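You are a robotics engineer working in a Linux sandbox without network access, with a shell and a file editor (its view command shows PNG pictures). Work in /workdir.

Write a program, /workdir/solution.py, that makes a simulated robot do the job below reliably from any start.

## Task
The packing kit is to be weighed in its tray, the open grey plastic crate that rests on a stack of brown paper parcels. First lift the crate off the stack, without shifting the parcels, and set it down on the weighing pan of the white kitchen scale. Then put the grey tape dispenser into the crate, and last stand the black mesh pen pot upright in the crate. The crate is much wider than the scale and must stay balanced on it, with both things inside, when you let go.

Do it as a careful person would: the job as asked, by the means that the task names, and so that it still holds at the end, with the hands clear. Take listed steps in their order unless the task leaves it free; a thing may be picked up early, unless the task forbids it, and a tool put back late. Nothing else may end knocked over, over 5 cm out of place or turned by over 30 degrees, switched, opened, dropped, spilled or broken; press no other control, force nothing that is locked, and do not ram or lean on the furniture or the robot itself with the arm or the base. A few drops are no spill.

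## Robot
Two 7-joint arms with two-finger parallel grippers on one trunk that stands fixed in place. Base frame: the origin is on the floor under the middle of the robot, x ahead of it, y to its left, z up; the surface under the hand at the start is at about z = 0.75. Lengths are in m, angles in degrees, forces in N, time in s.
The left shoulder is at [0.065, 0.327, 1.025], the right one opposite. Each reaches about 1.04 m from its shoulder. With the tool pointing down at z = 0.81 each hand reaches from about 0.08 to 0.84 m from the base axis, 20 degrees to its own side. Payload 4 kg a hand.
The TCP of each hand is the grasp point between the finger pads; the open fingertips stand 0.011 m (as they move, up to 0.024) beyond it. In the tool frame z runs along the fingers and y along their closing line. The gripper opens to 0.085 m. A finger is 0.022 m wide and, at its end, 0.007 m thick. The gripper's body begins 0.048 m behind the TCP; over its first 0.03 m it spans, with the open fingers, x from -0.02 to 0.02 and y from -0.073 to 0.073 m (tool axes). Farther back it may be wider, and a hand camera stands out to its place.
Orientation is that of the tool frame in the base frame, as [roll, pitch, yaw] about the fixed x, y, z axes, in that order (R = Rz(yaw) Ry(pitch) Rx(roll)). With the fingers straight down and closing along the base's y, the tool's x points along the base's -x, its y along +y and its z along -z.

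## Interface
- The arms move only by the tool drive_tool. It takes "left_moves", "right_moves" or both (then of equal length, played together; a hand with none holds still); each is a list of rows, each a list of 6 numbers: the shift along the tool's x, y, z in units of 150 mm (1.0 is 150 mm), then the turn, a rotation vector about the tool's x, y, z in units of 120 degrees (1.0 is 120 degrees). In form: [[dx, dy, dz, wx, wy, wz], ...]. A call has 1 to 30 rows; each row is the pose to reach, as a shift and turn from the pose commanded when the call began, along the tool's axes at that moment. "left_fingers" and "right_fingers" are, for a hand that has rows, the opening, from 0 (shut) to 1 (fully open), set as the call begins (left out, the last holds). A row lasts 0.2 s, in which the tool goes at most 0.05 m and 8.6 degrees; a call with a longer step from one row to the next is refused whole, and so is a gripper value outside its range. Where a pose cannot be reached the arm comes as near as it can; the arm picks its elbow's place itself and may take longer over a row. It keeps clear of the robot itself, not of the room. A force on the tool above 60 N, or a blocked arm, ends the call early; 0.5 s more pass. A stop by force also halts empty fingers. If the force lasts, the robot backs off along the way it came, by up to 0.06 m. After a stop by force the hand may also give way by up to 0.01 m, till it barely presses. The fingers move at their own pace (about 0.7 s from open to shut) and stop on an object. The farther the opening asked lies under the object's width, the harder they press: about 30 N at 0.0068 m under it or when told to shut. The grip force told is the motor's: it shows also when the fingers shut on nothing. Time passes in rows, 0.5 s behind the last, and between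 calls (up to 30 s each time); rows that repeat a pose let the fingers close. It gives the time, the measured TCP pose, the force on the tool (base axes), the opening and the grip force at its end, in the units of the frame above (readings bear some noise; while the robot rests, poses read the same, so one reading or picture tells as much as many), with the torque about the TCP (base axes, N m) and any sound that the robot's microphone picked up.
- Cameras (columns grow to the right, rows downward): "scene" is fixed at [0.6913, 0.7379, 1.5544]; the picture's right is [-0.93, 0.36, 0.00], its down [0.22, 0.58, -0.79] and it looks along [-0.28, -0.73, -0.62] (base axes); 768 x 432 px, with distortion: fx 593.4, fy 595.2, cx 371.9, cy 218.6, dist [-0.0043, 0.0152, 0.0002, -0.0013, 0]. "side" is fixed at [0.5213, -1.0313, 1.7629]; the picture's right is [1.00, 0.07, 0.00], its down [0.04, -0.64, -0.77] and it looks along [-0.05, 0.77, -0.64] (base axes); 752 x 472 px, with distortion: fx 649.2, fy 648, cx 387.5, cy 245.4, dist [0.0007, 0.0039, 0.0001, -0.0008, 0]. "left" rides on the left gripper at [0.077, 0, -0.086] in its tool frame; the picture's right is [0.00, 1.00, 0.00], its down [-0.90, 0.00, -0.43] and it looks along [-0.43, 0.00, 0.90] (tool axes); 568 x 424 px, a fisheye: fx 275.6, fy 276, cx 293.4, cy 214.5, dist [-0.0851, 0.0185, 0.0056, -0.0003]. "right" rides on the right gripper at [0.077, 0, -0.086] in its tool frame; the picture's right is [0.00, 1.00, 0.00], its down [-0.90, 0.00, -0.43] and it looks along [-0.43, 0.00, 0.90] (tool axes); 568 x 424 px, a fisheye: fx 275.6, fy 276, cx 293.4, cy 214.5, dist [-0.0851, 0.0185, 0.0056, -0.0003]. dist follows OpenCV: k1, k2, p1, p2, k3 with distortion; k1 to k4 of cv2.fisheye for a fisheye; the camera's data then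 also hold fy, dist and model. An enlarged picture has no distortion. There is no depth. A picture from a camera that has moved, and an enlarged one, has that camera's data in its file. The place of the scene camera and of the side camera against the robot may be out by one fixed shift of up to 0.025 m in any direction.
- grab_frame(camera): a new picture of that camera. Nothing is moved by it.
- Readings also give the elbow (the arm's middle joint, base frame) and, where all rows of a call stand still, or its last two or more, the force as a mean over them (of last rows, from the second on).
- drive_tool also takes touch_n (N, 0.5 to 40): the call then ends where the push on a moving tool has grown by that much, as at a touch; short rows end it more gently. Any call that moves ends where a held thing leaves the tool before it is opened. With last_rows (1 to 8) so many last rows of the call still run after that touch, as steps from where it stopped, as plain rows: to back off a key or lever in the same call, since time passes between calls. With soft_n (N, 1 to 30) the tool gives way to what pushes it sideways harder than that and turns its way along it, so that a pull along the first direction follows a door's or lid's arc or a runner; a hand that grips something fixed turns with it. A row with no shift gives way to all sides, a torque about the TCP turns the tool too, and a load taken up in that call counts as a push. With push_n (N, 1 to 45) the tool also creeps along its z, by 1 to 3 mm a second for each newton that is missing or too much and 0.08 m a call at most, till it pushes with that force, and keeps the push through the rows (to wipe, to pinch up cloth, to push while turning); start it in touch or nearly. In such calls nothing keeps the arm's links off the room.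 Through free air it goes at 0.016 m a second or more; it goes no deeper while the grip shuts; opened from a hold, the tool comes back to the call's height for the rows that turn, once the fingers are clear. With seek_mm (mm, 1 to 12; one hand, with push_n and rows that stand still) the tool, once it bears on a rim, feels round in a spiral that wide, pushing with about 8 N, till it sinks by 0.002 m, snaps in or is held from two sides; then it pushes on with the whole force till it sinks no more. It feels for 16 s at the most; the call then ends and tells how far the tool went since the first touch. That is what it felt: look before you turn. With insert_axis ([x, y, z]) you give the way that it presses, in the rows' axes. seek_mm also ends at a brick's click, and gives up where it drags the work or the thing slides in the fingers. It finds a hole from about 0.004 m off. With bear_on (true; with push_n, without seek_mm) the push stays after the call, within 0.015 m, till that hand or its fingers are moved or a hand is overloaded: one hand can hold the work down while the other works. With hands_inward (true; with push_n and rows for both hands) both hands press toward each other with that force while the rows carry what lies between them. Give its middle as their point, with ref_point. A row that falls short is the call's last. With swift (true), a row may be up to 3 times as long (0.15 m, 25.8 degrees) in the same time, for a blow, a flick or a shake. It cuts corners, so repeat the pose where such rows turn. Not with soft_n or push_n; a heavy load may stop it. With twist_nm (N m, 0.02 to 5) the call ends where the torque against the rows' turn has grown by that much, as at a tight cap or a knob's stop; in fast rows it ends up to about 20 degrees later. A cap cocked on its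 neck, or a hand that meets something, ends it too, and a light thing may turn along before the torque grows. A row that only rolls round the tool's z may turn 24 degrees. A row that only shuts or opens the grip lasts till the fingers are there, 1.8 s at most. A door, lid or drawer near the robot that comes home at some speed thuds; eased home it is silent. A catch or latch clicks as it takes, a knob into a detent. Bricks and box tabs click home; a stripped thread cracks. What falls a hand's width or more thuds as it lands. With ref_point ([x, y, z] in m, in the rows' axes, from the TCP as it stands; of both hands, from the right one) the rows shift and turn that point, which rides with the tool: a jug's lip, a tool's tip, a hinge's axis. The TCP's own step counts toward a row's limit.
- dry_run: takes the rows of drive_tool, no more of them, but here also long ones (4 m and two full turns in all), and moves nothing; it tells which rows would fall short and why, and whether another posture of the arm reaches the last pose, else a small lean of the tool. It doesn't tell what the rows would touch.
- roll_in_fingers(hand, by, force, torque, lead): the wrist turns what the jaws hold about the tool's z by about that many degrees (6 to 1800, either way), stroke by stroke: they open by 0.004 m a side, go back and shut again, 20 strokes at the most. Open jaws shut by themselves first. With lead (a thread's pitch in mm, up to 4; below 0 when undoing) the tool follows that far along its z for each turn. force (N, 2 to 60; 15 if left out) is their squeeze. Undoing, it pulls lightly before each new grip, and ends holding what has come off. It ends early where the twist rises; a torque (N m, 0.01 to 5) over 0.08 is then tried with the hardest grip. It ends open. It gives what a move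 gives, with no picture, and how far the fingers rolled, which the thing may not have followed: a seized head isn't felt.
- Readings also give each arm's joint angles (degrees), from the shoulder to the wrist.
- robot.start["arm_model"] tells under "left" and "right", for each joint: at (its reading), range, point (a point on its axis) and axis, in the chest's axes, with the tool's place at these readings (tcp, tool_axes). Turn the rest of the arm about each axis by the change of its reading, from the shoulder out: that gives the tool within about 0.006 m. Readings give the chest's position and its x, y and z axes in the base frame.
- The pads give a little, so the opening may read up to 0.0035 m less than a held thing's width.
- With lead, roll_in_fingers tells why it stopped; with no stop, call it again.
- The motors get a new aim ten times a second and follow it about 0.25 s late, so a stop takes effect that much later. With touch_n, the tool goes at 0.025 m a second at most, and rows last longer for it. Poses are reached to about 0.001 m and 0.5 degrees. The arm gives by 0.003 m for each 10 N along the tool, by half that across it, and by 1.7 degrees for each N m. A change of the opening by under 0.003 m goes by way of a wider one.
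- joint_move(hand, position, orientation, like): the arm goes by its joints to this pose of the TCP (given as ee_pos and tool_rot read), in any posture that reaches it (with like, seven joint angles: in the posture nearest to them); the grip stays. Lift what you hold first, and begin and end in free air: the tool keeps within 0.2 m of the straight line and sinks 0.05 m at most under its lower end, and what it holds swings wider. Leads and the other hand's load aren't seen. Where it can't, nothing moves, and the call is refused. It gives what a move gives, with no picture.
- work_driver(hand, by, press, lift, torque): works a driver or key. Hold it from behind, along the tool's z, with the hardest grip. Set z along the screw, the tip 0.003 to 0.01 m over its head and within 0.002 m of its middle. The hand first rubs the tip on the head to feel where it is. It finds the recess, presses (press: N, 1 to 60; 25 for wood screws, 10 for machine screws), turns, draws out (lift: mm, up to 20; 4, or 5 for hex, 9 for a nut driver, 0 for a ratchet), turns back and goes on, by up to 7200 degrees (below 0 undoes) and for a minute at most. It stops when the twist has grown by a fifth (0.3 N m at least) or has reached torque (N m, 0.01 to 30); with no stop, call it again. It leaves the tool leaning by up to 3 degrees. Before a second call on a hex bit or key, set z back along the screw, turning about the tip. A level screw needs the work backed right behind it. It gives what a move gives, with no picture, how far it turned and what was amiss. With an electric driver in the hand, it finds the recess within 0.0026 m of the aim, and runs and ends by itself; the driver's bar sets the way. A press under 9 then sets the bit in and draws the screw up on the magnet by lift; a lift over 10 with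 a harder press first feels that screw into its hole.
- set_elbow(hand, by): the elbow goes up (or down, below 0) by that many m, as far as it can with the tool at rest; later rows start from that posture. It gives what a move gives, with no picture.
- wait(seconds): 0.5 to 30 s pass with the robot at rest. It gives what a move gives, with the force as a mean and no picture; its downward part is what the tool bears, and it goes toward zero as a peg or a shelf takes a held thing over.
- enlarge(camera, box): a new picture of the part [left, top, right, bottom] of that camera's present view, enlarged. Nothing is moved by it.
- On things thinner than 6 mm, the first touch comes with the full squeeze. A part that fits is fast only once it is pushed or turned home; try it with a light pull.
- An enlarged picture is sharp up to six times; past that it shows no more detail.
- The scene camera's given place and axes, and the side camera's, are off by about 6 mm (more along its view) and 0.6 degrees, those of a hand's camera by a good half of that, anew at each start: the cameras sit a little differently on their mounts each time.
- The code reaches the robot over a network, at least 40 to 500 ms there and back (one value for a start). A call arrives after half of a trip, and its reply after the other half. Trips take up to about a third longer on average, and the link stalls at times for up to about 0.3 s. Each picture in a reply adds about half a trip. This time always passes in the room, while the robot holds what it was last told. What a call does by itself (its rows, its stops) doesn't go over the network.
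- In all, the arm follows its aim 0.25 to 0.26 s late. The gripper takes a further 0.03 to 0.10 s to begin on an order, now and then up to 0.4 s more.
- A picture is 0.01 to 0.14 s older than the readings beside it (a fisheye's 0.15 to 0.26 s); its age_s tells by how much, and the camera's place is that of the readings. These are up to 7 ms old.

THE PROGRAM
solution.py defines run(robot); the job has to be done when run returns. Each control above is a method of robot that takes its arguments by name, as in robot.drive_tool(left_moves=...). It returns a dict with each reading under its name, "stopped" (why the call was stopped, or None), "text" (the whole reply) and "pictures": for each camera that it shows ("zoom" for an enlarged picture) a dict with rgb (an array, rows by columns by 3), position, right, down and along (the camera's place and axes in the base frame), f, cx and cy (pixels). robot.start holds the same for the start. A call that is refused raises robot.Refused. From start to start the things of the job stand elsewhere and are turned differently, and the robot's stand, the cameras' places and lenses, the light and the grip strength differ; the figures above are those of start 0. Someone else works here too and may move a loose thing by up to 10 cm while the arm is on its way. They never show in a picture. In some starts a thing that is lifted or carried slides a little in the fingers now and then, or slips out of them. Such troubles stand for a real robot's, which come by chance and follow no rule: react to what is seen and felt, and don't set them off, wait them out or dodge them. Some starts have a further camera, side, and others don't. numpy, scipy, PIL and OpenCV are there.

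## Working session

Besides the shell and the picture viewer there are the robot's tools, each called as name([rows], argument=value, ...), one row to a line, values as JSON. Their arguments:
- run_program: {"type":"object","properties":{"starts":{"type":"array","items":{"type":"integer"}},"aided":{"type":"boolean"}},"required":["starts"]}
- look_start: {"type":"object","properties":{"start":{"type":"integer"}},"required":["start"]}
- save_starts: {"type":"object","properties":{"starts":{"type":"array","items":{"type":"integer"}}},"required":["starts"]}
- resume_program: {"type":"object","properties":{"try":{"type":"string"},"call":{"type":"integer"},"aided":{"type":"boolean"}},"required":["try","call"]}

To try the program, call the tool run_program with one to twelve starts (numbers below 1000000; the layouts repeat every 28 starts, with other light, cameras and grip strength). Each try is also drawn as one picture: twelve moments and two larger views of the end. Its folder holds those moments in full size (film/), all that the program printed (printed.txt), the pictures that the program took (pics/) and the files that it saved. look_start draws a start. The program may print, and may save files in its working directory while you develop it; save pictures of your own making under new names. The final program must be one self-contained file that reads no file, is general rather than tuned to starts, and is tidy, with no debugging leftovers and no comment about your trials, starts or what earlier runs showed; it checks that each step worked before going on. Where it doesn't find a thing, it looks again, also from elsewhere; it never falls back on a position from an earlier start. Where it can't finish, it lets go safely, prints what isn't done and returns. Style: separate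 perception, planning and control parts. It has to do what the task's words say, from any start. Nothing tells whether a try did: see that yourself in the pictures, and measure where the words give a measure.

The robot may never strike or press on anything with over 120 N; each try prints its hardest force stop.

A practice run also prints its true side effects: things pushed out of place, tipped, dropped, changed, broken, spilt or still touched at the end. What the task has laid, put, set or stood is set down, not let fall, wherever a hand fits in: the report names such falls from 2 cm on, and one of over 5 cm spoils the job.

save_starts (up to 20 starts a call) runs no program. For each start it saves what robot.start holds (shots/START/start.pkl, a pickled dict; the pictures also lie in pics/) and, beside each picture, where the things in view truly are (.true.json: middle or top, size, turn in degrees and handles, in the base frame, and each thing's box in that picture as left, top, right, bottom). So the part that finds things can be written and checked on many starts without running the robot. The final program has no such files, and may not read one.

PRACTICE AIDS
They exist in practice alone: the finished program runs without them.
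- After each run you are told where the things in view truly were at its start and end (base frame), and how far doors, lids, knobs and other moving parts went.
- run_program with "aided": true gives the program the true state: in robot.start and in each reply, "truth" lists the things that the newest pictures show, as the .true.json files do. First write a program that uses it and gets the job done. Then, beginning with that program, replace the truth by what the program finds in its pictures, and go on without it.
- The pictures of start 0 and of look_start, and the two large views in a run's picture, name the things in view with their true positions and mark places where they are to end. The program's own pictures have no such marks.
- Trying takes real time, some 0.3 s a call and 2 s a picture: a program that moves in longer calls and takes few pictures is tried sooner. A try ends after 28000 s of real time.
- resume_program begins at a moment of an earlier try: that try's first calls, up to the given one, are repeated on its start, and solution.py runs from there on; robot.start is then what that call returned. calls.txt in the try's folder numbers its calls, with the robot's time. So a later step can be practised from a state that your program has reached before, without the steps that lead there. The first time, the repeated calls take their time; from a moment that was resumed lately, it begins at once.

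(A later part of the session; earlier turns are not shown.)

```bash
cd /workdir/dev; sed -n 108,430p p2_vision.py
```

```text
        start, end = np.asarray(start, float), np.asarray(end, float)
        count = max(1, round(np.linalg.norm(end - start) / spacing))
        for share in (np.arange(count) + 0.5) / count:
            self.pieces.append(np.concatenate([start + share * (end - start), unit(end - start), unit(inward),
                                               facing, averted, colour, [bulge, use]]))

    def chain(self, corners, inward, colour, spacing, **details):
        for start, end in zip(corners, corners[1:]):
            self.line(start, end, inward, colour, spacing, **details)

    def loop(self, corners, colour, spacing, **details):
        """The closed level outline through the corners, which run counter-clockwise."""
        for start, end in zip(corners, np.roll(corners, -1, axis=0)):
            self.line(start, end, np.cross(Z, end - start), colour, spacing, **details)

    def circle(self, middle, radius, colour, count, **details):
        angles = np.arange(count) * 2 * np.pi / count
        rim = radius / np.cos(np.pi / count) * np.stack([np.cos(angles), np.sin(angles), 0 * angles], axis=1)
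        self.loop(np.asarray(middle) + rim, colour, np.inf, **details)

    def finish(self):
        table = np.array(self.pieces)
        self.axes, self.along, self.inward, self.facing, self.averted = np.split(table[:, :15], 5, axis=1)
        self.colour, self.bulge = table[:, 15:18], table[:, 18:19]
        self.searched, self.fitted, self.coat = (table[:, 19].astype(int) & use > 0 for use in (SEARCH, FIT, COAT))
        self.points = self.axes - self.bulge * self.inward
        return self

    def silhouette(self, eye):
        """Where the pieces are for an eye at this point of the own frame, and the ways to their inner sides."""
        across = np.cross(self.along, eye - self.axes)
        inward = unit(across) * np.sign(np.sum(across * self.inward, axis=1, keepdims=True))
        nearness = np.minimum(self.bulge ** 2 / np.sum(across ** 2, axis=1, keepdims=True), 0.5)
        return self.axes - self.bulge / np.sqrt(1.0 - nearness) * inward, inward

    def exposed(self, eye):
        """Which pieces are edges for an eye at this point of the own frame."""
        to_eye = eye - self.points
        return (np.sum(self.facing * to_eye, axis=1) >= 0) & (np.sum(self.averted * to_eye, axis=1) <= 0)

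    def visible(self, view, frame, screens):
        """Which pieces the view shows with the thing at this pose."""
        return view.sees(place(frame, self.points), screens) & self.exposed(local(frame, view.eye))

    def coat_fits(self, view, frame, screens):
        """How well, from 0 to 1, the view shows the coat's colour with the thing at this pose."""
        points = self.points[self.coat & self.visible(view, frame, screens)]
        if not len(points):
            return float(not self.coat.any())
        colours = view.read(view.sharp, view.project(place(frame, points))[None])[0]
        return min(1.25 * np.mean((colours[:, 0] < self.palest) & (np.hypot(*colours[:, 1:].T) < 0.25)), 1.0)


def rounded_rectangle(size, radius, z):
    corners = []
    for quarter, (sx, sy) in enumerate([(1, 1), (-1, 1), (-1, -1), (1, -1)]):
        for angle in np.radians(90 * quarter + np.array([0, 30, 60, 90])):
            corners.append((sx * (size[0] / 2 - radius) + radius * np.cos(angle),
                            sy * (size[1] / 2 - radius) + radius * np.sin(angle), z))
    return np.array(corners)


def crate_shape():
    shape = Shape(span=180, yaw_step=4, reach=0.006, bar=0.62, least=0.25)
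    for row in range(-2, 3):
        for column in range(-3, 4):
            middle = np.array([0.048 * row + HOLES_OFFSET, 0.0429 * column, CRATE_FLOOR])
            for side in (X, Y, -X, -Y):
                edge, half = middle + 0.0124 * side, 0.008 * np.cross(Z, side)
                shape.line(edge - half, edge + half, -side, EITHER, np.inf, averted=-side - 0.2 * Z,
                           use=FIT if (row + column) % 2 else BOTH)
    for side, across in ((X, Y), (-X, Y), (Y, X), (-Y, X)):
        half = across * (CRATE_SIZE / 2 - 0.02)
        rim, foot = side * CRATE_SIZE / 2 + CRATE_SIZE[2] * Z, side * (CRATE_SIZE / 2 - 0.001) + 0.003 * Z
        shape.line(rim - half, rim + half, -side - Z, EITHER, 0.012, averted=side)
        shape.line(foot - half, foot + half, Z - side, EITHER, 0.012, facing=side, use=FIT)
    return shape.finish()


def stack_shape():
    shape = Shape(span=12, yaw_step=3, reach=0.006, bar=0.62, least=0.06)
    for side, across in ((X, Y), (-X, Y), (Y, X), (-Y, X)):
        edge, half, up = side * STACK_SIZE / 2, across * (STACK_SIZE / 2 - 0.002), STACK_SIZE[2] * Z
        shape.line(edge - half, edge + half, unit(Z - side), YELLOWER, 0.01, facing=side - 0.15 * Z)
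        shape.line(edge - half + up, edge + half + up, -side, YELLOWER, 0.01, averted=side)
        for end in (-1, 1):
            corner = edge + end * across * STACK_SIZE / 2
            shape.line(corner, corner + up, -end * across, YELLOWER, 0.008, facing=side, averted=end * across,
                       use=FIT)
    return shape.finish()


def scale_shape():
    shape = Shape(span=360, yaw_step=4, reach=0.005, bar=0.7, least=0.45)
    shape.loop(rounded_rectangle(SCALE_SIZE + 0.001, 0.02, SCALE_SIZE[2] - 0.002), BRIGHTER, 0.012)
    shape.circle(BUTTON_MIDDLE - 0.001 * Z, BUTTON_RADIUS, DARKER, 12)
    return shape.finish()


def dispenser_shape():
    """Mainly the yellowish tape, from the cutter over the roll; then the grey body's outline."""
    shape = Shape(span=360, yaw_step=8, reach=0.004, bar=0.66, least=0.3, foreign=(0.0, 0.0, 3.0))
    cutter, hub, radius = np.array([-0.066, 0.0, 0.061]), np.array([0.023, 0.0, 0.042]), 0.0345
    roll = [hub + radius * np.array([np.cos(angle), 0.0, np.sin(angle)]) for angle in np.radians([100, 80, 60, 40, 20])]
    profile = np.array([(-0.068, 0.0, 0.056), (-0.058, 0.0, 0.047), (-0.045, 0.0, 0.032), (-0.030, 0.0, 0.030),
                        (0.0, 0.0, 0.036), (0.030, 0.0, 0.050), (0.050, 0.0, 0.042), (0.066, 0.0, 0.031)])
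    for side in (Y, -Y):
        band, beside_roll = 0.010 * side, 0.4 * cutter + 0.6 * roll[0]
        shape.line(cutter + band, beside_roll + band, -side, YELLOWER, 0.006)
        shape.line(beside_roll + band, roll[0] + band, -side, YELLOWER, 0.006, averted=side - 0.2 * Z)
        for start, end in zip(roll, roll[1:]):
            shape.line(start + band, end + band, -side, YELLOWER, 0.006, facing=unit(start + end - 2 * hub),
                       averted=side - 0.1 * Z)
        shape.chain(profile + 0.026 * side, -side - Z, EITHER, 0.012, averted=side - 0.1 * Z, bulge=0.003, use=FIT)
        foot = 0.028 * side + 0.003 * Z
        shape.line(foot - 0.065 * X, foot + 0.065 * X, Z - side, EITHER, 0.015, facing=side - 0.1 * Z, use=FIT)
    shape.line(cutter - 0.008 * Y, cutter + 0.008 * Y, X, YELLOWER, 0.003)
    shape.line(hub - 0.008 * Y, hub + 0.008 * Y, -X - 0.3 * Z, YELLOWER, 0.003, bulge=radius)
    return shape.finish()


def lying_dispenser_shape():
    """On either side: the roll where it stands out, the tape, and the outline of the upper cheek."""
    shape = Shape(span=360, yaw_step=8, reach=0.004, bar=0.6, least=0.15, foreign=(0.0, 0.0, 2.0))
    hub = np.array([0.0275, 0.0, 0.0375])
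    cheek = np.array([(-73, 0, 0), (-73, 0, 53), (-59, 0, 54), (-50, 0, 39), (-38, 0, 31), (-5, 0, 35), (28, 0, 50),
                      (40, 0, 49), (70, 0, 31), (74, 0, 18), (74, 0, 0), (-73, 0, 0)]) / 1000.0
    for side in (Y, -Y):
        shape.line((-0.050, 0.010 * side[1], 0.058), (0.0, 0.010 * side[1], 0.068), -side, YELLOWER, 0.008, use=FIT)
        for start, end in zip(cheek, cheek[1:]):
            shape.line(start + 0.028 * side, end + 0.028 * side, np.cross(Y, end - start), EITHER, 0.015, facing=side)
        for z in (0.008, 0.022):
            shape.line((-0.06, 0.029 * side[1], z), (0.06, 0.029 * side[1], z), Z, EITHER, 0.012, facing=side, use=COAT)
        for angle in np.radians(np.arange(25, 166, 7)):
            out = np.array([np.cos(angle), 0.0, np.sin(angle)])
            half, rim, core = 0.002 * np.cross(Y, out), hub + 0.034 * out, hub + 0.019 * out + 0.010 * side
            for edge, faces in ((rim + 0.010 * side, {"facing": side, "averted": out - 0.01 * side}),
                                (rim - 0.010 * side, {"facing": out - 0.01 * side, "averted": -side})):
                shape.line(edge - half, edge + half, -out, YELLOWER, np.inf, **faces)
            if 90 < np.degrees(angle) < 140:
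                shape.line(core - half, core + half, out, YELLOWER, np.inf, facing=side + 2.0 * Z)
    return shape.finish()


def add_pot_bands(shape):
    """The edges of the dark bands round the pot's mouth and its foot."""
    for angle in np.radians(np.arange(0, 360, 10)):
        out = np.array([np.cos(angle), np.sin(angle), 0.0])
        half = 0.002 * np.cross(Z, out)
        for radius, z, inward, face in ((0.0403, 0.097, -out - Z, -out), (0.0408, 0.091, Z - out, out),
                                        (0.0380, 0.095, out - Z, out), (0.0383, 0.090, out + Z, -out),
                                        (0.0400, 0.000, Z - out, out), (0.0400, 0.009, -out - Z, -out)):
            edge = radius * out + z * Z
            shape.line(edge - half, edge + half, inward, DARKER, np.inf, facing=face, use=FIT)


def pot_shape():
    shape = Shape(span=0, yaw_step=8, reach=0.003, bar=0.62, least=0.2)
    add_pot_bands(shape)
    shape.circle((0.0, 0.0, POT_HEIGHT - 0.004), POT_RADIUS + 0.0026, DARKER, 32, use=SEARCH)
    shape.circle((0.0, 0.0, POT_HEIGHT - 0.004), POT_RADIUS - 0.0045, BRIGHTER, 24, use=SEARCH)
    shape.circle((0.0, 0.0, 0.006), POT_RADIUS + 0.0023, DARKER, 28, use=SEARCH)
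    return shape.finish()


def lying_pot_shape():
    """With its -x up: the bands, and the two flanks of the mesh."""
    shape = Shape(span=360, yaw_step=7.5, reach=0.004, bar=0.58, least=0.22, palest=4.6)
    add_pot_bands(shape)
    for side in (Y, -Y):
        shape.line(0.016 * Z, 0.082 * Z, -side, DARKER, 0.007, bulge=POT_RADIUS - 0.001)
    for angle in np.radians(np.arange(120, 241, 20)):
        out = np.array([np.cos(angle), np.sin(angle), 0.0])
        half = 0.002 * np.cross(Z, out)
        for z, inward in ((0.0, Z), (0.009, -Z), (0.090, Z), (POT_HEIGHT, -Z)):
            edge = POT_RADIUS * out + z * Z
            shape.line(edge - half, edge + half, inward, DARKER, np.inf, use=SEARCH)
        for z in (0.0045, 0.094):
            band = POT_RADIUS * out + z * Z
            shape.line(band - half, band + half, Z, EITHER, np.inf, facing=out, use=COAT)
    return shape.finish()


def fan_shape():
    """The front of its white foot, and the dial on that."""
    shape = Shape(span=360, yaw_step=10, reach=0.005, bar=0.68, least=0.45, foreign=(0.0, 0.5, 0.5))
    rim = [(FAN_FOOT_RADIUS * np.cos(angle), FAN_FOOT_RADIUS * np.sin(angle), 0.011)
           for angle in np.radians(np.arange(75, 286, 7.5))]
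    for start, end in zip(rim, rim[1:]):
        shape.line(start, end, np.cross(Z, np.subtract(end, start)), BRIGHTER, np.inf)
    shape.circle((-0.059, 0.0, 0.044), 0.015, DARKER, 12)
    return shape.finish()


SHAPES = {"crate": crate_shape(), "stack": stack_shape(), "scale": scale_shape(),
          "dispenser": dispenser_shape(), "pot": pot_shape(), "fan": fan_shape()}
LYING_SHAPES = {"dispenser": lying_dispenser_shape(), "pot": lying_pot_shape()}


def shape_of(kind, frame):
    return LYING_SHAPES[kind] if kind in LOOSE and is_lying(frame) else SHAPES[kind]


class Ballot:
    """A picture seen from above round a point, on which a shape's edge pieces vote for its place."""

    RISE = 0.005    # from one level plane to the next

    def __init__(self, view, shape, middle, radius, screens):
        self.view, self.shape, self.screens = view, shape, screens
        self.middle = np.array([middle[0], middle[1], 0.0])
        self.narrow = radius < 0.3 * np.linalg.norm(view.eye - middle)
        self.step = 0.75 * shape.reach
        self.cells = int(radius / self.step)
        self.margin = int((np.linalg.norm(shape.points, axis=1).max() + 0.02) / self.step)
        self.layer, self.votes = lru_cache(40)(self._layer), lru_cache(400)(self._votes)

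    def _layer(self, level):
        ticks = np.arange(-self.cells - self.margin, self.cells + self.margin + 1) * self.step
        colours, known = self.view.from_above(self.middle[0] + ticks, self.middle[1] + ticks, level * self.RISE)
        return np.where(known[..., None], colours, np.float32(np.nan))

    def _votes(self, level, rows, columns, levels, colour):
        """For each cell, how well the step from it to one further in fits the colour, from -50 to 50."""
        steps = np.roll(self.layer(level + levels), (-rows, -columns), axis=(0, 1)) - self.layer(level)
        if any(colour):
            vote = steps @ np.float32(colour) - np.abs(steps) @ self.shape.foreign
        else:
            vote = np.abs(steps) @ np.float32([1.0, 1.0, 0.0]) - 0.1
        return np.nan_to_num(np.clip(250.0 * vote, -50.0, 50.0)).astype(np.int8)

    def _tally(self, attitude):
        shape, size = self.shape, 2 * self.cells + 1
        if self.narrow:
            voting = shape.searched & shape.visible(self.view, shifted(attitude, self.middle), self.screens)
        else:
            voting = shape.searched & shape.exposed(local(attitude, attitude[:3, 3] + Z))
        outer, inner = (np.round(place(attitude, (shape.points + way * shape.reach * shape.inward)[voting])
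                                 / (self.step, self.step, self.RISE)).astype(int) for way in (-1, 1))
        total = np.full((size, size), -7 * voting.sum(), np.int16)
        for (row, column, level), inward, colour in zip((outer + (self.margin, self.margin, 0)).tolist(),
                                                        (inner - outer).tolist(), shape.colour[voting].tolist()):
            total += self.votes(level, *inward, tuple(colour))[row:row + size, column:column + size]
        return total

    def winners(self, attitudes, count):
        """The likeliest poses. An attitude is a pose above the origin, so it fixes height and orientation."""
        tallies = np.array([self._tally(attitude) for attitude in attitudes])
        best = tallies.max(axis=0)
        peaks = np.argwhere((best >= cv2.dilate(best, np.ones((7, 7), np.uint8))) & (best > 0))
        return [shifted(attitudes[tallies[:, row, column].argmax()],
                        self.middle + self.step * np.array([row - self.cells, column - self.cells, 0.0]))
                for row, column in peaks[np.argsort(-best[tuple(peaks.T)])[:count]]]


@dataclass
class Matches:
    """Edge pieces of a shape and the places in one picture where they were seen."""
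    view: View
    points: np.ndarray
    pixels: np.ndarray
    normals: np.ndarray
    weights: np.ndarray

    def errors(self, frame, camera=None):
        return np.sum((self.view.project(place(frame, self.points), camera) - self.pixels) * self.normals, axis=1)


def match_edges(view, shape, frame, reach, screens):
    """Looks across each visible edge piece, up to reach pixels either way, for its colour step."""
    visible = shape.fitted & shape.visible(view, frame, screens)
    if visible.sum() < 12:
        return None
    edges, inward = (part[visible] for part in shape.silhouette(local(frame, view.eye)))
    points, axes, colour = place(frame, edges), frame[:3, :3].T, shape.colour[visible]
    pixels = view.project(points)
    tangents = unit(view.project(points + 0.001 * shape.along[visible] @ axes) - pixels)
    normals = np.stack([-tangents[:, 1], tangents[:, 0]], axis=1)
    inward = view.project(points + 0.001 * inward @ axes) - pixels
    normals *= np.where(np.sum(normals * inward, axis=1) < 0, -1, 1)[:, None]
    offsets = np.arange(-round(2 * reach) - 4, round(2 * reach) + 5) / 2
    across = pixels[:, None] + offsets[:, None] * normals[:, None]
    profile = np.mean([view.read(view.sharp, across + aside * tangents[:, None]) for aside in (-1.5, 0, 1.5)], axis=0)
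    steps, offsets = profile[:, 6:] - profile[:, :-6], offsets[3:-3]
    strength = np.where(colour.any(axis=1)[:, None], np.sum(steps * colour[:, None], axis=2),
                        np.linalg.norm(steps * (1.0, 1.5, 0.0), axis=2)) - np.abs(steps) @ shape.foreign
    left, middle, right = strength[:, :-2], strength[:, 1:-1], strength[:, 2:]
    offsets = offsets[1:-1]
    merit = np.where((middle >= left) & (middle > right), np.maximum(middle, 0), 0)
    pick = np.arange(len(points)), np.argmax(np.sqrt(merit) * np.exp(-0.5 * (offsets / reach) ** 2), axis=1)
    curvature = np.maximum(2 * middle[pick] - left[pick] - right[pick], 1e-6)
    found = offsets[pick[1]] + np.clip(0.25 * (right[pick] - left[pick]) / curvature, -0.25, 0.25)
    weights = np.clip((merit[pick] - 0.03) / 0.09, 0.0, 1.0)
    return Matches(view, edges, pixels + found[:, None] * normals, normals, weights)


def solve(errors_of, weights, spread, softness):
    """Robust least squares for a change whose parts are expected to lie within the given spread."""
    free = np.flatnonzero(spread)
    basis = np.diag(spread)[free]
    change = np.zeros(len(free))
    errors = errors_of(change @ basis)
    slopes = np.stack([(errors_of(0.01 * row) - errors) / 0.01 for row in basis], axis=1)
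    for scale in (3.0, 2.0, 1.4, 1.0, 1.0):
        trust = weights / (1.0 + ((errors + slopes @ change) / (scale * softness)) ** 2)
        change = np.linalg.solve(slopes.T @ (trust[:, None] * slopes) + np.eye(len(free)), -slopes.T @ (trust * errors))
    return change @ basis


@dataclass
class Sighting:
    kind: str
    frame: np.ndarray
    score: float      # the share of the visible edge pieces that the picture bears out
    seen: float       # the share of all edge pieces that it bears out
    matches: Matches

    @property
    def merit(self):
        return self.score * np.sqrt(self.seen)


def fit(view, kind, frame, screens, freedom=RESTING, slack=0.008):
```

```bash
cd /workdir/dev; cat p3_planning.py
```

```text
# ======================================================================================
# Planning: goals, grasps, spots, lookouts and routes
# ======================================================================================

DOWN = turn(Y, 180)                                         # the tool pointing down, closing along y
BACK_OFF = pose((0.0, 0.0, -0.075))                         # from a grasp to where the hand waits and looks
WALL_BACK_OFF = pose((0.0, 0.0, -0.05))                     # the same for the crate's walls

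# Steps from row to row (m).
FREE, LADEN, CAREFUL, GUARDED, CREEPING = 0.035, 0.025, 0.012, 0.005, 0.002


def clearance(frames, balls, solids):
    """For each frame, the least gap between the balls that ride on it and the solids."""
    points = place(frames, balls[:, :3])
    return np.min([(solid.gap(points) - balls[:, 3]).min(axis=-1) for solid in solids], axis=0)


def crowding(gaps, least, ample):
    """A cost that is nothing for an ample gap and endless for one below the least."""
    return np.where(gaps < least, np.inf, 4.0 * (np.maximum(ample - gaps, 0.0) / (ample - least)) ** 2)


def button_gap(scale, crates):
    """How far the scale's button stays outside the crate's underside."""
    inner = np.einsum("...i,...ij->...j", place(scale, BUTTON_MIDDLE) - crates[..., :3, 3], crates[..., :3, :2])
    return (np.abs(inner) - CRATE_SIZE[:2] / 2).max(axis=-1) - BUTTON_RADIUS


def crate_is_on_pan(things):
    crate, scale = things["crate"], things["scale"]
    offset = np.abs(local(scale, crate[:3, 3]) - PAN_MIDDLE)
    return bool(tilt_of(crate) < LEVEL_WITHIN and offset[2] < 0.008 and np.all(offset[:2] < PAN_SIZE / 2 - 0.005)
                and button_gap(scale, crate) > -0.003)


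def is_in_crate(things, kind):
    outline = local(things["crate"], place(things[kind], OUTLINES[kind][:, :3]))
    return bool(np.all(np.abs(outline[:, :2]) < CRATE_SIZE[:2] / 2) and abs(outline[:, 2].min() - CRATE_FLOOR) < 0.012
                and (kind != "pot" or tilt_of(things[kind]) < 10.0))


def plan_berth(things):
    """The crate's pose nearest the pan's middle that leaves the button and the parcels untouched."""
    scale = things["scale"]
    ticks = np.arange(-0.06, 0.061, 0.002)
    offsets = np.array([(x, y, 0.0) for x in ticks for y in ticks if np.hypot(x, y) < 0.065])
    yaws = np.arange(-25.0, 25.1)
    square_on = 180.0 * round(yaw_of(things["crate"]) / 180.0)
    berths = arrayed([turn(Z, square_on + yaw) for yaw in yaws], place(scale, PAN_MIDDLE + offsets))
    costs = (np.linalg.norm(offsets, axis=1) + 0.00005 * np.abs(yaws)[:, None]).ravel()
    order = np.argsort(costs)
    order = order[button_gap(scale, berths[order]) >= 0.006]
    fixtures = obstacles(things, without=("crate", "scale", *LOOSE))
    for batch in np.array_split(order, len(order) // 500 + 1):
        free = batch[clearance(berths[batch], OUTLINES["crate"], fixtures) >= 0.009]
        if len(free):
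            return berths[free[0]]
    raise Setback("there is no room for the crate on the scale")


def rim_grasp(azimuth, radius, height, lean):
    """The tool pinching a rim, leaning along it."""
    crossing = pose((-0.009 * np.sin(np.radians(lean)), radius, height))
    return turn(Z, azimuth) @ crossing @ turn(Y, -lean) @ DOWN @ pose((0.0, 0.0, 0.004))


def girth_grasp(azimuth, height, lean):
    """The tool with the lying pot's whole width between its fingers."""
    return pose(height * Z) @ turn(Z, azimuth) @ turn(Y, 90 + lean) @ pose((0.0, 0.0, -0.003))


def both_ways(grasps):
    return np.array([grasp @ turn(Z, roll) for grasp in grasps for roll in (0, 180)])


@dataclass
class Hold:
    """A way of holding a thing."""
    kind: str
    grasps: np.ndarray      # tool poses in the thing's frame
    opening: float          # of the fingers on the way in
    widths: tuple           # the openings that show a proper hold
    touch: float            # N that tell a hand that the thing meets its support
    leeway: float           # how much higher than planned that may happen
    back_off: np.ndarray    # from the grasp to where the hand waits and looks


BY_THE_WALLS = Hold("crate", both_ways([rim_grasp(azimuth, (CRATE_SIZE[1] - CRATE_WALL) / 2, CRATE_SIZE[2], lean)
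                                        for azimuth in (0, 180) for lean in range(-30, 31, 10)]),
                    opening=0.034, widths=(0.005, 0.022), touch=4.0, leeway=0.008, back_off=WALL_BACK_OFF)
BY_THE_BODY = Hold("dispenser", both_ways([pose((0.0, 0.0, 0.031)) @ DOWN]
                                          + [pose((0.005, 0.0, 0.036)) @ turn(X, roll) @ DOWN for roll in (-90, 90)]),
                   opening=FULL_OPENING, widths=(0.045, 0.078), touch=4.0, leeway=0.025, back_off=BACK_OFF)
BY_THE_RIM = Hold("pot", both_ways([rim_grasp(azimuth, POT_RADIUS - 0.002, POT_HEIGHT, lean)
                                    for azimuth in range(0, 360, 30) for lean in range(-45, 46, 15)]),
                  opening=0.040, widths=(0.002, 0.020), touch=2.5, leeway=0.025, back_off=BACK_OFF)
BY_THE_GIRTH = Hold("pot", both_ways([girth_grasp(azimuth, height, lean) for azimuth in range(-30, 31, 15)
                                      for height in (0.03, 0.05, 0.07) for lean in (-15, 0, 15)]),
                    opening=FULL_OPENING, widths=(0.068, 0.083), touch=2.5, leeway=0.025, back_off=BACK_OFF)
USUAL_HOLD = {"dispenser": BY_THE_BODY, "pot": BY_THE_RIM}


class Arm:
    """What one arm can reach, and the ways that its hand can take."""

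    def __init__(self, hand, start):
        model = start["arm_model"][hand]
        joints = np.array(model["point"])
        self.hand, self.side = hand, 1 if hand == "left" else -1
        self.shoulder = joints[1] + start["chest position"]
        self.wrist_back = np.linalg.norm(model["tcp"] - joints[5])
        self.upper_arm, self.forearm = np.linalg.norm(joints[[3, 5]] - joints[[1, 3]], axis=1)
        self.span = self.upper_arm + self.forearm - 0.02
        self.rest = level_pose(0.36, self.side * 0.60, 1.13, self.side * 45) @ DOWN

    def _wrists(self, tools):
        return tools[..., :3, 3] - self.wrist_back * tools[..., :3, 2] - self.shoulder

    def _angles(self, tools):
        """The tool's lean (a rotation vector), its heading, and the wrist's twist that this takes."""
        pointing, wrists = tools[..., :3, 2], self._wrists(tools)
        lean = unit(np.cross(-Z, pointing)) * np.degrees(np.arccos(np.clip(-pointing[..., 2:], -1.0, 1.0)))
        forward = Rotation.from_rotvec(-lean, degrees=True).apply(-tools[..., :3, 0])
        azimuth = np.degrees(np.arctan2(wrists[..., 1], wrists[..., 0]))
        twist = (self.side * (np.degrees(np.arctan2(forward[..., 1], forward[..., 0])) - azimuth) + 60.0) % 360.0 - 60.0
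        return lean, azimuth + self.side * twist, twist

    def heading(self, tools):
        return self._angles(tools)[1]

    def usual_joints(self, tool):
        """Joint angles from which the arm is free to move on: with the elbow up and a little outward."""
        _, heading, twist = self._angles(tool)
        return np.array([twist - self.side * heading - 30.0, 20.0, -30.0, 80.0, 10.0, 90.0,
                         np.clip(175.0 - twist, -150.0, 150.0)])

    def _bend(self, tools):
        """The angle between the tool and the forearm, with the elbow at its highest."""
        wrists = self._wrists(tools)
        reach, outward = np.linalg.norm(wrists, axis=-1, keepdims=True), unit(wrists)
        along = np.clip((self.forearm ** 2 + reach ** 2 - self.upper_arm ** 2) / (2 * self.forearm * reach), -1.0, 1.0)
        forearms = along * outward - np.sqrt(1.0 - along ** 2) * unit(Z - outward[..., 2:] * outward)
        return np.degrees(np.arccos(np.clip(np.sum(forearms * tools[..., :3, 2], axis=-1), -1.0, 1.0)))

    def strain(self, tools):
        """A cost that grows toward the arm's limits and is endless beyond them."""
        lean, _, twist = self._angles(tools)
        lean, reach = np.linalg.norm(lean, axis=-1), np.linalg.norm(self._wrists(tools), axis=-1)
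        return (crowding(self.span - reach, 0.0, 0.06) + crowding(reach, 0.26, 0.34) + (lean / 35.0) ** 2
                + crowding(np.minimum(twist + 45.0, 290.0 - twist), 0.0, 60.0) + np.where(lean > 65.0, np.inf, 0.0)
                + crowding(110.0 - self._bend(tools), 0.0, 12.0))

    def line(self, start, goal, step):
        """The poses, row by row, from one tool pose to another, turning the way that the wrist can."""
        leans, headings, _ = self._angles(np.array([start, goal]))
        turning = np.linalg.norm(leans[1] - leans[0]) + abs(headings[1] - headings[0])
        count = int(np.ceil(max(distance(start, goal) / step, turning / min(7.0, 250.0 * step + 1.0), 1.0)))
        shares = np.arange(1, count + 1)[:, None] / count
        path = np.tile(np.eye(4), (count, 1, 1))
        path[:, :3, 3] = start[:3, 3] + shares * (goal[:3, 3] - start[:3, 3])
        swing = Rotation.from_rotvec(leans[0] + shares * (leans[1] - leans[0]), degrees=True)
        spin = Rotation.from_rotvec((headings[0] + shares * (headings[1] - headings[0])) * Z, degrees=True)
        path[:, :3, :3] = (swing * spin).as_matrix() @ DOWN[:3, :3]
        return path

    def _raised(self, tool, height, back):
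        """The tool at a height at least, drawn toward the shoulder as far as asked or needed."""
        tool = shifted(tool, max(height - tool[2, 3], 0.0) * Z)
        wrist = self._wrists(tool)
        room = np.sqrt(max((self.span - 0.002) ** 2 - wrist[2] ** 2, 0.0))
        return shifted(tool, -max(np.linalg.norm(wrist[:2]) - room, back) * unit(wrist * (1, 1, 0)))

    def route(self, start, goal, balls, solids, step, clutter=CLUTTER):
        """The lowest and straightest free way up, across and down for the balls that ride on the tool, or None."""
        def room(tools, *more):
            return clearance(np.asarray(tools), balls, [*solids, TABLE, *more]).min()

        @lru_cache(None)
        def turning_point(end, height, back):
            tool = self._raised((start, goal)[end], height, back)
            return tool if room([tool], clutter) >= 0.025 else None

        heights, backs = np.arange(min(start[2, 3], goal[2, 3]), 1.3, 0.015), (0.0, 0.06, 0.15)
        for height, *back in sorted(product(heights, backs, backs), key=lambda way: np.dot(way, (1.0, 0.5, 0.5))):
            over_start, over_goal = (turning_point(end, height, back[end]) for end in (0, 1))
            if over_start is None or over_goal is None:
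                continue
            across = self.line(over_start, over_goal, step)
            if room(across, clutter) < 0.025 or np.isinf(self.strain(across)).any():
                continue
            up, down = self.line(start, over_start, 0.6 * step), self.line(over_goal, goal, CAREFUL)
            if all(room(leg) >= min(room([end]), 0.008) - 0.002 for leg, end in ((up, start), (down, goal))):
                return np.concatenate([up, [over_start], across, [over_goal], down])
        return None

    def lookouts(self, tool, target, solids, screens, eyes_used):
        """Tool poses from which the camera sees round a point, the best first and none like an earlier one."""
        sideways = unit(np.cross(target - self.shoulder, Z))
        sights = [far * unit((aside, 0.0, 1.0)) for far in (0.30, 0.36, 0.42) for aside in (-0.22, -0.7)]
        tools = np.array([pose(target) @ turn(sideways, lean) @ turn(Z, heading) @ DOWN @ pose(-CAMERA_PLACE - sight)
                          for lean, heading, sight in product((0, 15, 30), range(0, 360, 30), sights)])
        tools = tools[np.isfinite(self.strain(tools))]
        eyes = place(tools, CAMERA_PLACE[None])[:, 0]
        points = patch_around(target)
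        hidden = [np.any([screen.hides(points, eye) for screen in [*screens, TABLE]], axis=0).mean() for eye in eyes]
        gaps = clearance(tools, hand_balls(FULL_OPENING), [*solids, CLUTTER])
        # With the upper arm upright, the first and the third joint wind up against each other.
        off_upright = np.linalg.norm(self._wrists(tools) - self.upper_arm * Z, axis=1) - self.forearm
        costs = (self.strain(tools) + crowding(gaps, 0.03, 0.06) + crowding(off_upright, 0.0, 0.06)
                 + 6.0 * np.array(hidden) + np.linalg.norm(tools[:, :3, 3] - tool[:3, 3], axis=1) / 0.3
                 + np.abs(self.heading(tools) - self.heading(tool)) / 150.0 + 6.0 * (1.0 - unit(eyes - target)[:, 2]))
        for eye in eyes_used:
            costs += 6.0 * np.exp(-(np.linalg.norm(eyes - eye, axis=1) / 0.08) ** 2)
        return tools[ranked(costs)]

    def grasp_costs(self, tools, opening, solids):
        """What speaks against having the hand at each of these poses, and backed off from it."""
        costs = np.maximum(self.strain(tools), self.strain(shifted(tools, 0.15 * Z)).clip(max=6.0))
        costs[np.isinf(self.strain(tools @ BACK_OFF))] = np.inf
        usable, balls = np.isfinite(costs), hand_balls(opening)
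        if usable.any():
            gaps = np.minimum(clearance(tools[usable], balls, solids), clearance(tools[usable] @ BACK_OFF, balls, solids))
            costs[usable] += crowding(gaps, 0.005, 0.03) + crowding(clearance(tools[usable], balls, [TABLE]), 0.003, 0.004)
        return costs


def ranked(costs):
    """The indices of the finite costs, the least first."""
    order = np.argsort(costs)
    return order[np.isfinite(costs[order])]


def arrayed(attitudes, points):
    """Every attitude at every point."""
    frames = np.repeat(np.asarray(attitudes), len(points), axis=0)
    frames[:, :3, 3] += np.tile(points, (len(attitudes), 1))
    return frames


def wall_grasps(arm, crate, berth):
    """The grasps on the crate's wall at this arm's side that serve for the whole way, the best first."""
    grasps = BY_THE_WALLS.grasps
    grasps = grasps[arm.side * ((crate @ grasps)[:, 1, 3] - crate[1, 3]) > 0]
    stations = (crate @ grasps @ WALL_BACK_OFF, lifted(berth) @ grasps)
    costs = sum(arm.strain(tools) + np.abs(arm.heading(tools)) / 20.0 for tools in stations)
    return grasps[ranked(costs)]


def part_way(start, goal, share):
    turning = Rotation.from_matrix(goal[:3, :3] @ start[:3, :3].T).as_rotvec()
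    return nudged(start, share * np.concatenate([goal[:3, 3] - start[:3, 3], turning]))


def thing_line(start, goal, step):
    """A carried thing's poses, row by row, from one pose to another."""
    count = int((distance(start, goal) + 0.0035 * angle_between(start, goal)) / step) + 1
    return np.array([part_way(start, goal, row / count) for row in range(1, count + 1)])


def lifted(crate):
    """The crate level, clear of the parcels and no lower than any part of its underside is now."""
    highest = crate[2, 3] + np.abs(crate[2, :2]) @ CRATE_SIZE[:2] / 2
    return level_pose(*crate[:2, 3], max(highest, TABLE_Z + STACK_SIZE[2] + 0.03), yaw_of(crate))


def footprint(berth):
    """The room that the crate takes up in its berth, down to the table."""
    return block(berth, CRATE_SIZE + 0.1 * Z, -0.05 * Z)


def pick_options(arms, things, hold):
    """Each (cost, arm, grasp) by which a loose thing can be taken where it is, the best first."""
    solids, options = obstacles(things, without=(hold.kind,)), []
    for arm in arms:
        costs = arm.grasp_costs(things[hold.kind] @ hold.grasps, hold.opening, solids)
        options += [(costs[index], arm, hold.grasps[index]) for index in ranked(costs)]
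    return sorted(options, key=lambda option: option[0])


def is_in_the_way(arms, things, kind, berth):
    """Whether a loose thing lies in the crate's berth, or so near that it couldn't be taken from there."""
    if is_in_crate(things, kind):
        return False
    options = pick_options(arms, {**things, "crate": berth}, USUAL_HOLD[kind])
    return clearance(things[kind], OUTLINES[kind], [footprint(berth)]) < 0.02 or not options or options[0][0] > 5.0


def setting_attitudes(things, hold):
    """The ways to set a loose thing down. Of the lying ones, only a pot held by its rim can be stood up."""
    frame, posture = things[hold.kind], np.eye(4)
    if is_lying(frame) and hold is not BY_THE_RIM:
        posture = max(postures(hold.kind), key=lambda lying: lying[2, :3] @ frame[2, :3])
    return [turn(Z, yaw) @ posture for yaw in range(0, 360, 15 if hold.kind == "dispenser" else 30)]


def best_spots(frames, costs):
    order = ranked(costs)[:900]
    return frames[order], costs[order]


def middles_of(kind, frames):
    return place(frames, OUTLINES[kind][:, :3]).mean(axis=-2)


def spots_in_crate(things, hold):
    """Places on the crate's floor with their costs: best over the pan, each thing toward its own end."""
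    crate, kind = things["crate"], hold.kind
    wanted = place(things["scale"], PAN_MIDDLE) + {"dispenser": -0.04, "pot": 0.06}[kind] * Y
    floor = list(product(np.arange(-0.105, 0.11, 0.015), np.arange(-0.135, 0.14, 0.015), [CRATE_FLOOR]))
    frames = arrayed(setting_attitudes(things, hold), place(crate, floor))
    around = solids_of("crate", crate)[1:] + obstacles(things, without=(kind, "crate", "scale"))
    return best_spots(frames, np.linalg.norm((middles_of(kind, frames) - wanted)[:, :2], axis=1) / 0.03
                      + crowding(clearance(frames, OUTLINES[kind], around), 0.012, 0.03))


def spots_on_table(arms, things, hold, berth, bare, within):
    """Places on the bare table near a thing, out of the crate's way and easy to take it from, with their costs."""
    kind, points = hold.kind, bare.points(0.05)
    here = middles_of(kind, things[kind])
    frames = arrayed(setting_attitudes(things, hold), points[np.linalg.norm((points - here)[:, :2], axis=1) < within])
    room = bare.room_at(place(frames, OUTLINES[kind][:, :3])).min(axis=1)
    frames, room = frames[room > 0.012], room[room > 0.012]
    around = [*obstacles(things, without=(kind,)), footprint(berth)]
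    costs = (np.linalg.norm(middles_of(kind, frames) - here, axis=1) / 0.1 + crowding(room, 0.012, 0.03)
             + crowding(clearance(frames, OUTLINES[kind], around), 0.035, 0.06))
    if hold is BY_THE_GIRTH:
        pinches = BY_THE_RIM.grasps[(postures(kind)[1] @ BY_THE_RIM.grasps)[:, 2, 2] < -0.7]
        costs += np.min([arm.grasp_costs(frames @ pinch, BY_THE_RIM.opening, around)
                         for arm in arms for pinch in pinches], axis=0)
    return best_spots(frames, costs)


@dataclass
class Transfer:
    """A way for one hand to move a loose thing."""
    arm: Arm
    hold: Hold
    grasp: np.ndarray    # the tool in the thing's frame
    spot: np.ndarray     # where the thing is to rest
    cost: float


def laden_way(arm, hold, grasp, start, spot, solids, clutter):
    """The tool's way with a loose thing to just over a spot on the table, or over the crate's rim; or None."""
    load = OUTLINES[hold.kind].copy()
    load[:, :3] = local(grasp, load[:, :3])
    on_table = place(spot, OUTLINES[hold.kind][:, :3])[:, 2].min() < TABLE_Z + 0.01
    return arm.route(start, shifted(spot, (0.03 if on_table else 0.125) * Z) @ grasp,
                     np.vstack([hand_balls(hold.opening), load]), solids, LADEN, clutter)


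def plan_transfers(arms, tools, scene, hold, spots, tried, kept_free=()):
    """Ways to take a loose thing to one of the spots: the best first, low ones and untried ones by choice."""
    (frames, spot_costs), frame = spots, scene.things[hold.kind]
    solids, plans = scene.solids(without=(hold.kind,)), []
    for pick_cost, arm, grasp in pick_options(arms, scene.things, hold)[:30] if len(frames) else []:
        taking, setting = arm.heading(frame @ grasp), arm.heading(frames @ grasp)
        costs = (pick_cost + spot_costs + arm.grasp_costs(frames @ grasp, hold.opening, [*solids, *kept_free])
                 + np.abs(setting - taking) / 120.0 + abs(taking - arm.heading(tools[arm.hand])) / 240.0
                 + 2.0 * sum(angle_between(frame @ grasp, tool) < 25.0 for tool in tried))
        plans += [Transfer(arm, hold, grasp, frames[index], costs[index]) for index in ranked(costs)[:1]]
    plans = sorted(plans, key=lambda plan: plan.cost)[:8]
    for plan in plans:
        way = laden_way(plan.arm, hold, plan.grasp, frame @ plan.grasp, plan.spot, solids, scene.clutter)
        plan.cost += np.inf if way is None else (way @ np.linalg.inv(plan.grasp))[:, 2, 3].max() / 0.03
    return [plans[index] for index in ranked(np.array([plan.cost for plan in plans]))]


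def patch_around(point):
    """Points on a level square round one that is to be looked at."""
    ticks = np.linspace(-0.08, 0.08, 5)
    return point + np.array([(x, y, 0.0) for x in ticks for y in ticks])


def next_place_to_search(views, solids, near):
    """The place on the table that the views have shown least, the nearer to a point the better."""
    def promise(point):
        patch = patch_around(point)
        unseen = np.all([solid.gap(patch) > 0.03 for solid in [*solids, TABLE]], axis=0).astype(float)
        for view in views:
            unseen[view.sees(patch, solids) & (np.linalg.norm(patch - view.eye, axis=1) < 0.5)] *= 0.2
        return unseen.mean() / (0.3 + np.linalg.norm(point[:2] - near[:2]))

    return max((np.array([x, y, TABLE_Z + 0.05]) for x in (0.35, 0.55, 0.75) for y in np.arange(-0.6, 0.61, 0.15)),
               key=promise)
```

```bash
cd /workdir/dev; cat p4_control.py
```

```text
# ======================================================================================
# Control: the arms and the fingers, moving the empty hands, and carrying
# ======================================================================================

class Slip(Setback):
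    """A held thing has left the fingers."""


class Stuck(Setback):
    """An arm finds no way from where it is."""


class FellShort(Setback):
    """An arm came to one of its limits on the way."""


class Blocked(Setback):
    """A held thing found no rest at its goal: something may have been moved there."""


class Body:
    """Drives the two hands along paths of tool poses and keeps their latest readings."""

    ROWS_A_CALL = 28
    SETTLING_ROWS = 2

    def __init__(self, robot):
        self.robot = robot
        self.readings = robot.start

    def tool(self, hand):
        rotation = Rotation.from_euler("xyz", self.readings[f"{hand}_tool_rot"], degrees=True)
        return pose(self.readings[f"{hand}_ee_pos"], rotation.as_matrix())

    def opening(self, hand):
        return self.readings[f"{hand}_width"]

    def joints(self, hand):
        return np.array(self.readings[f"{hand}_joint angles"])

    def _rows(self, hand, path):
        relative = np.linalg.inv(self.tool(hand)) @ np.asarray(path)
        turns = Rotation.from_matrix(relative[:, :3, :3]).as_rotvec(degrees=True)
        for index in range(1, len(turns)):
            if np.linalg.norm(turns[index] - turns[index - 1]) > 180.0:
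                turns[index] -= 360.0 * unit(turns[index])
        return np.hstack([relative[:, :3, 3] / 0.15, turns / 120.0]).tolist()

    def _act(self, control, **arguments):
        """Makes one call and tells whether it ended at the touch that was asked for."""
        try:
            self.readings = control(**arguments)
        except self.robot.Refused as refusal:
            raise Setback(f"a move was refused: {refusal}") from refusal
        stopped = self.readings["stopped"]
        if stopped and "left the tool" in stopped:
            raise Slip("the held thing slipped out of the fingers")
        if stopped and "as much as was asked" not in stopped:
            raise Setback(f"a move was stopped: {stopped}")
        return bool(stopped)

    def follow(self, paths, touch=None):
        """Plays the hands' paths together. With touch (N), tells whether a touch ended them early."""
        count = max(len(path) for path in paths.values())
        guard = {"touch_n": touch} if touch else {}
        for first in range(0, count, self.ROWS_A_CALL):
            last = first + self.ROWS_A_CALL
            steps = np.arange(first, last if last < count else count + self.SETTLING_ROWS)
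            parts = {hand: path.take(steps, axis=0, mode="clip") for hand, path in paths.items()}
            moves = {f"{hand}_moves": self._rows(hand, part) for hand, part in parts.items()}
            if self._act(self.robot.drive_tool, **moves, **guard):
                return True
            for hand, part in parts.items():
                if distance(self.tool(hand), part[-1]) > 0.008:
                    raise FellShort(f"the {hand} hand fell short of its path")
        return False

    def can_follow(self, *stages):
        """Whether the robot says that the hands can follow the paths of one stage after another."""
        picks = {hand: [] for hand in stages[0]}
        for paths in stages:
            count = max(len(path) for path in paths.values())
            steps = np.unique(np.linspace(count - 1, 0, 30 // len(stages)).round().astype(int))
            for hand, path in paths.items():
                picks[hand].extend(path.take(steps, axis=0, mode="clip"))
        try:
            reply = self.robot.dry_run(**{f"{hand}_moves": self._rows(hand, poses) for hand, poses in picks.items()})
        except self.robot.Refused:
            return False
        return "fall short" not in reply["text"]

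    def change_posture(self, hand, joints):
        """Takes the arm to the posture nearest these joint angles; the hand ends where it is."""
        self._act(self.robot.joint_move, hand=hand, position=self.readings[f"{hand}_ee_pos"],
                  orientation=self.readings[f"{hand}_tool_rot"], like=joints.tolist())

    def set_fingers(self, hands, opening):
        """Opens the fingers to a width; at zero they shut with their full force."""
        if opening and all(abs(self.opening(hand) - opening) < 0.003 for hand in hands):
            return
        arguments = {}
        for hand in hands:
            arguments[f"{hand}_moves"] = [[0.0] * 6] * 5
            arguments[f"{hand}_fingers"] = min(opening / FULL_OPENING, 1.0)
        self._act(self.robot.drive_tool, **arguments)

    def weigh(self, hands):
        """The steady load that these hands bear on average; below zero where they press down."""
        self._act(self.robot.wait, seconds=0.5)
        return -np.mean([self.readings[f"{hand}_mean force"][2] for hand in hands])


class Pilot:
    """Moves the empty hands about, clear of the things and of each other."""

    def __init__(self, body, arms, eyes, scene):
        self.body, self.arms, self.eyes, self.scene = body, arms, eyes, scene

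    def solids_round(self, hand, without=()):
        return [*self.scene.solids(without), hand_solid(self.body.tool(OTHER[hand]))]

    def way_to(self, hand, goal, opening):
        """A way for the empty hand that meets nothing, or None."""
        return self.arms[hand].route(self.body.tool(hand), goal, hand_balls(opening), self.solids_round(hand), FREE)

    def go_to_first(self, hand, goals):
        """Takes the hand to the first of the goals that it can get to, or as near to that as it comes."""
        for goal in goals[:12]:
            way = self.way_to(hand, goal, self.body.opening(hand))
            if way is not None and self.body.can_follow({hand: way}):
                with suppress(FellShort):
                    self.body.follow({hand: way})
                return
        raise Stuck(f"the {hand} hand finds no free way")

    def go_straight(self, goals, step, touch=None):
        return self.body.follow({hand: self.arms[hand].line(self.body.tool(hand), goal, step)
                                 for hand, goal in goals.items()}, touch)

    def unwind(self, hand):
        """Gives an arm whose joints have wound up its usual posture back. The hand must be high in free air."""
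        usual = self.arms[hand].usual_joints(self.body.tool(hand))
        if np.abs(self.body.joints(hand) - usual)[::2].max() > 70.0:
            with suppress(Setback):
                self.body.change_posture(hand, usual)

    def rest(self, hand):
        """Takes the hand out of the way; or, if the arm is too wound up for that, part of the way."""
        rest, tool = self.arms[hand].rest, self.body.tool(hand)
        if distance(tool, rest) > 0.02:
            part_ways = [pose(rest[:3, 3] + share * (tool - rest)[:3, 3] * (0.5, 1.0, 0.0), tool[:3, :3])
                         for share in (0.0, 0.5, 1.0)]
            self.go_to_first(hand, [rest, *part_ways])
            self.unwind(hand)

    def look_at(self, point, hand=None, eyes_used=(), turned_by=0.0):
        """Takes a picture round a point with the given hand, or else with the one on its side."""
        if hand is None:
            hand = "left" if point[1] > 0.0 else "right"
            self.rest(OTHER[hand])
        arm, tool = self.arms[hand], self.body.tool(hand)
        lookouts = arm.lookouts(tool, point, self.solids_round(hand), obstacles(self.scene.things), eyes_used)
        self.go_to_first(hand, lookouts[np.abs(arm.heading(lookouts) - arm.heading(tool)) >= turned_by])
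        self.body.set_fingers([hand], FULL_OPENING)
        return self.eyes.look(hand)


class Porter:
    """Takes a thing with one hand or both, carries it and sets it down."""

    TRIES_ALLOWED = 4

    def __init__(self, pilot):
        self.pilot, self.body, self.eyes, self.scene = pilot, pilot.body, pilot.eyes, pilot.scene
        self.hold = None        # on the thing in the fingers
        self.grasps = {}        # for each hand on it, the tool in the thing's frame

    # ---- Taking ----

    def take(self, hold, grasps, ways):
        """Goes along the ways to just over a thing, sees that all is still as planned, and grips it."""
        self.body.set_fingers(list(grasps), hold.opening)
        self.body.follow(ways)
        views = {hand: self.eyes.look(hand) for hand in grasps}
        self.scene.confirm(next(iter(views.values())), hold.kind)
        if hold.kind == "crate":
            self.scene.glance(views["right"], ("scale", *LOOSE))
        self.grip(hold, grasps)

    def grip(self, hold, grasps):
        """Reaches down from just over a thing, looks once more and shuts the fingers."""
        kind, frame, hands = hold.kind, self.scene.things[hold.kind], list(grasps)
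        waiting = {hand: frame @ grasp @ hold.back_off for hand, grasp in grasps.items()}
        self.pilot.go_straight(waiting, CAREFUL)
        try:
            if self.pilot.go_straight({hand: frame @ grasp for hand, grasp in grasps.items()}, GUARDED, touch=5.0):
                raise Setback(f"a finger met something on its way to the {kind}")
            if not is_still_there(self.eyes.look(hands[0]), kind, self.scene.things):
                raise Setback(f"the {kind} isn't between the fingers")
            self.body.set_fingers(hands, 0.0)
            if self.holding(hold, hands) != hands:
                raise Setback(f"the fingers got no proper hold on the {kind}")
        except Setback:
            self.body.set_fingers(hands, hold.opening)
            self.pilot.go_straight(waiting, CAREFUL)
            raise
        self.hold = hold
        self.grasps.update({hand: np.linalg.inv(frame) @ self.body.tool(hand) for hand in hands})

    def holding(self, hold, hands):
        """Those of the hands whose fingers are as far apart as they are in this hold."""
        least, most = hold.widths
        return [hand for hand in hands if least <= self.body.opening(hand) <= most]

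    def retake_crate(self, hand):
        """Takes hold again with the hand that has lost the crate, while the other one keeps its wall up."""
        print(f"The crate has slipped from the {hand} hand, which takes hold again.")
        things, keeper = self.scene.things, OTHER[hand]
        self.open_and_back_off([hand], self.hold.opening)
        del self.grasps[hand]
        sighting = best_of([recognise(self.eyes.look(side), "crate", things, things["crate"], CRATE_FALLS_WITHIN,
                                      fallen=True) for side in HANDS])
        if sighting is None:
            raise Slip("it isn't seen how the crate hangs")
        crate = things["crate"] = sighting.frame
        squared = pose(self.body.tool(keeper)[:3, 3], (crate @ self.grasps[keeper])[:3, :3])
        self.pilot.go_straight({keeper: squared}, GUARDED)
        self.grasps[keeper] = np.linalg.inv(crate) @ self.body.tool(keeper)
        self.grip(self.hold, {hand: wall_grasps(self.pilot.arms[hand], crate, crate)[0]})

    # ---- Carrying ----

    def held_pose(self):
        hand, grasp = next(iter(self.grasps.items()))
        return self.body.tool(hand) @ np.linalg.inv(grasp)

    def carry(self, frames, touch=None):
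        """Takes the held thing through these poses. With touch (N), tells whether a touch ended that early."""
        try:
            touched = self.body.follow({hand: frames @ grasp for hand, grasp in self.grasps.items()}, touch)
        finally:
            self.scene.things[self.hold.kind] = self.held_pose()
        if len(self.holding(self.hold, self.grasps)) < len(self.grasps):
            raise Slip(f"the fingers have lost their hold on the {self.hold.kind}")
        return touched

    def carry_straight(self, goal, step):
        self.carry(thing_line(self.held_pose(), goal, step))

    def bring_thing(self, goal):
        (hand, grasp), = self.grasps.items()
        way = laden_way(self.pilot.arms[hand], self.hold, grasp, self.body.tool(hand), goal,
                        self.pilot.solids_round(hand, without=(self.hold.kind,)), self.scene.clutter)
        if way is None:
            raise Setback(f"there is no free way for the {self.hold.kind}")
        self.carry(way @ np.linalg.inv(grasp))

    def regard_crate(self):
        """Sees how the crate hangs in the fingers, in which it may have slid, and that the scale is still there."""
        view = self.eyes.look("right")
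        sighting = track(view, "crate", self.scene.things, held=True)
        if sighting is not None:
            self.scene.things["crate"] = sighting.frame
            self.grasps = {hand: np.linalg.inv(sighting.frame) @ self.body.tool(hand) for hand in HANDS}
        self.scene.glance(view, ["scale"])

    def bring_crate(self, goal):
        """Lifts the crate clear and carries it over its goal, with a look before each stretch."""
        start = lifted(self.held_pose())
        self.carry_straight(start, GUARDED)
        for share, step in ((0.5, LADEN), (1.0, LADEN), (1.0, CAREFUL)):
            self.regard_crate()
            self.carry_straight(part_way(start, over(goal, start[2, 3]), share), step)

    # ---- Setting down ----

    def lower(self, goal):
        """Lowers the held thing toward a goal, and tells whether something has taken its weight."""
        for _ in range(4):
            here = self.held_pose()
            close = over(goal, min(here[2, 3], goal[2, 3] + 0.025))
            path = [*thing_line(here, close, GUARDED), *thing_line(close, shifted(goal, -0.015 * Z), CREEPING)]
            if not self.carry(np.array(path), self.hold.touch):
                break
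            for _ in range(4):
                load = self.body.weigh(self.grasps)
                if load < 0.5:
                    return True
                self.carry_straight(shifted(self.held_pose(), -(0.0005 + 0.0003 * load) * Z), CREEPING)
        return False

    def set_down(self, goal):
        """Brings the held thing to a goal, and lets go once it rests there."""
        kind = self.hold.kind
        for _ in range(2):
            (self.bring_crate if kind == "crate" else self.bring_thing)(goal)
            above = self.held_pose()
            if self.lower(goal) and self.held_pose()[2, 3] - goal[2, 3] < self.hold.leeway:
                self.let_go(list(self.grasps))
                self.scene.things[kind] = goal
                self.scene.dropped.discard(kind)
                return
            self.carry_straight(above, CAREFUL)
        raise Blocked(f"the {kind} didn't come to rest where it should")

    def deliver(self, goal, home):
        """Sets the held thing down at its goal; failing that, back at its home."""
        for tries_left in reversed(range(self.TRIES_ALLOWED)):
            try:
                return self.set_down(goal)
            except Slip:
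                holding = self.holding(self.hold, self.grasps)
                if self.hold.kind != "crate" or len(holding) != 1 or not tries_left:
                    raise
                self.retake_crate(OTHER[holding[0]])
            except Setback as setback:
                if self.hold is None:
                    raise
                if not (isinstance(setback, FellShort) and tries_left):
                    self.set_down(home)
                    raise

    def open_and_back_off(self, hands, opening):
        self.body.set_fingers(hands, opening)
        self.pilot.go_straight({hand: self.body.tool(hand) @ self.hold.back_off for hand in hands}, CAREFUL)

    def let_go(self, hands):
        try:
            self.open_and_back_off(hands, min(max(map(self.body.opening, hands)) + 0.02, FULL_OPENING))
        finally:
            self.hold, self.grasps = None, {}

    def abandon(self):
        """Leaves the hands empty after a setback. What they still hold is lowered first, till it rests."""
        if self.hold is None:
            return
        kind, hands = self.hold.kind, list(self.grasps)
        self.grasps = {hand: self.grasps[hand] for hand in self.holding(self.hold, hands)}
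        if self.grasps:
            with suppress(Setback):
                self.lower(shifted(self.held_pose(), -0.3 * Z))
        self.scene.dropped.add(kind)
        self.scene.lose(kind)
        self.let_go(hands)
```

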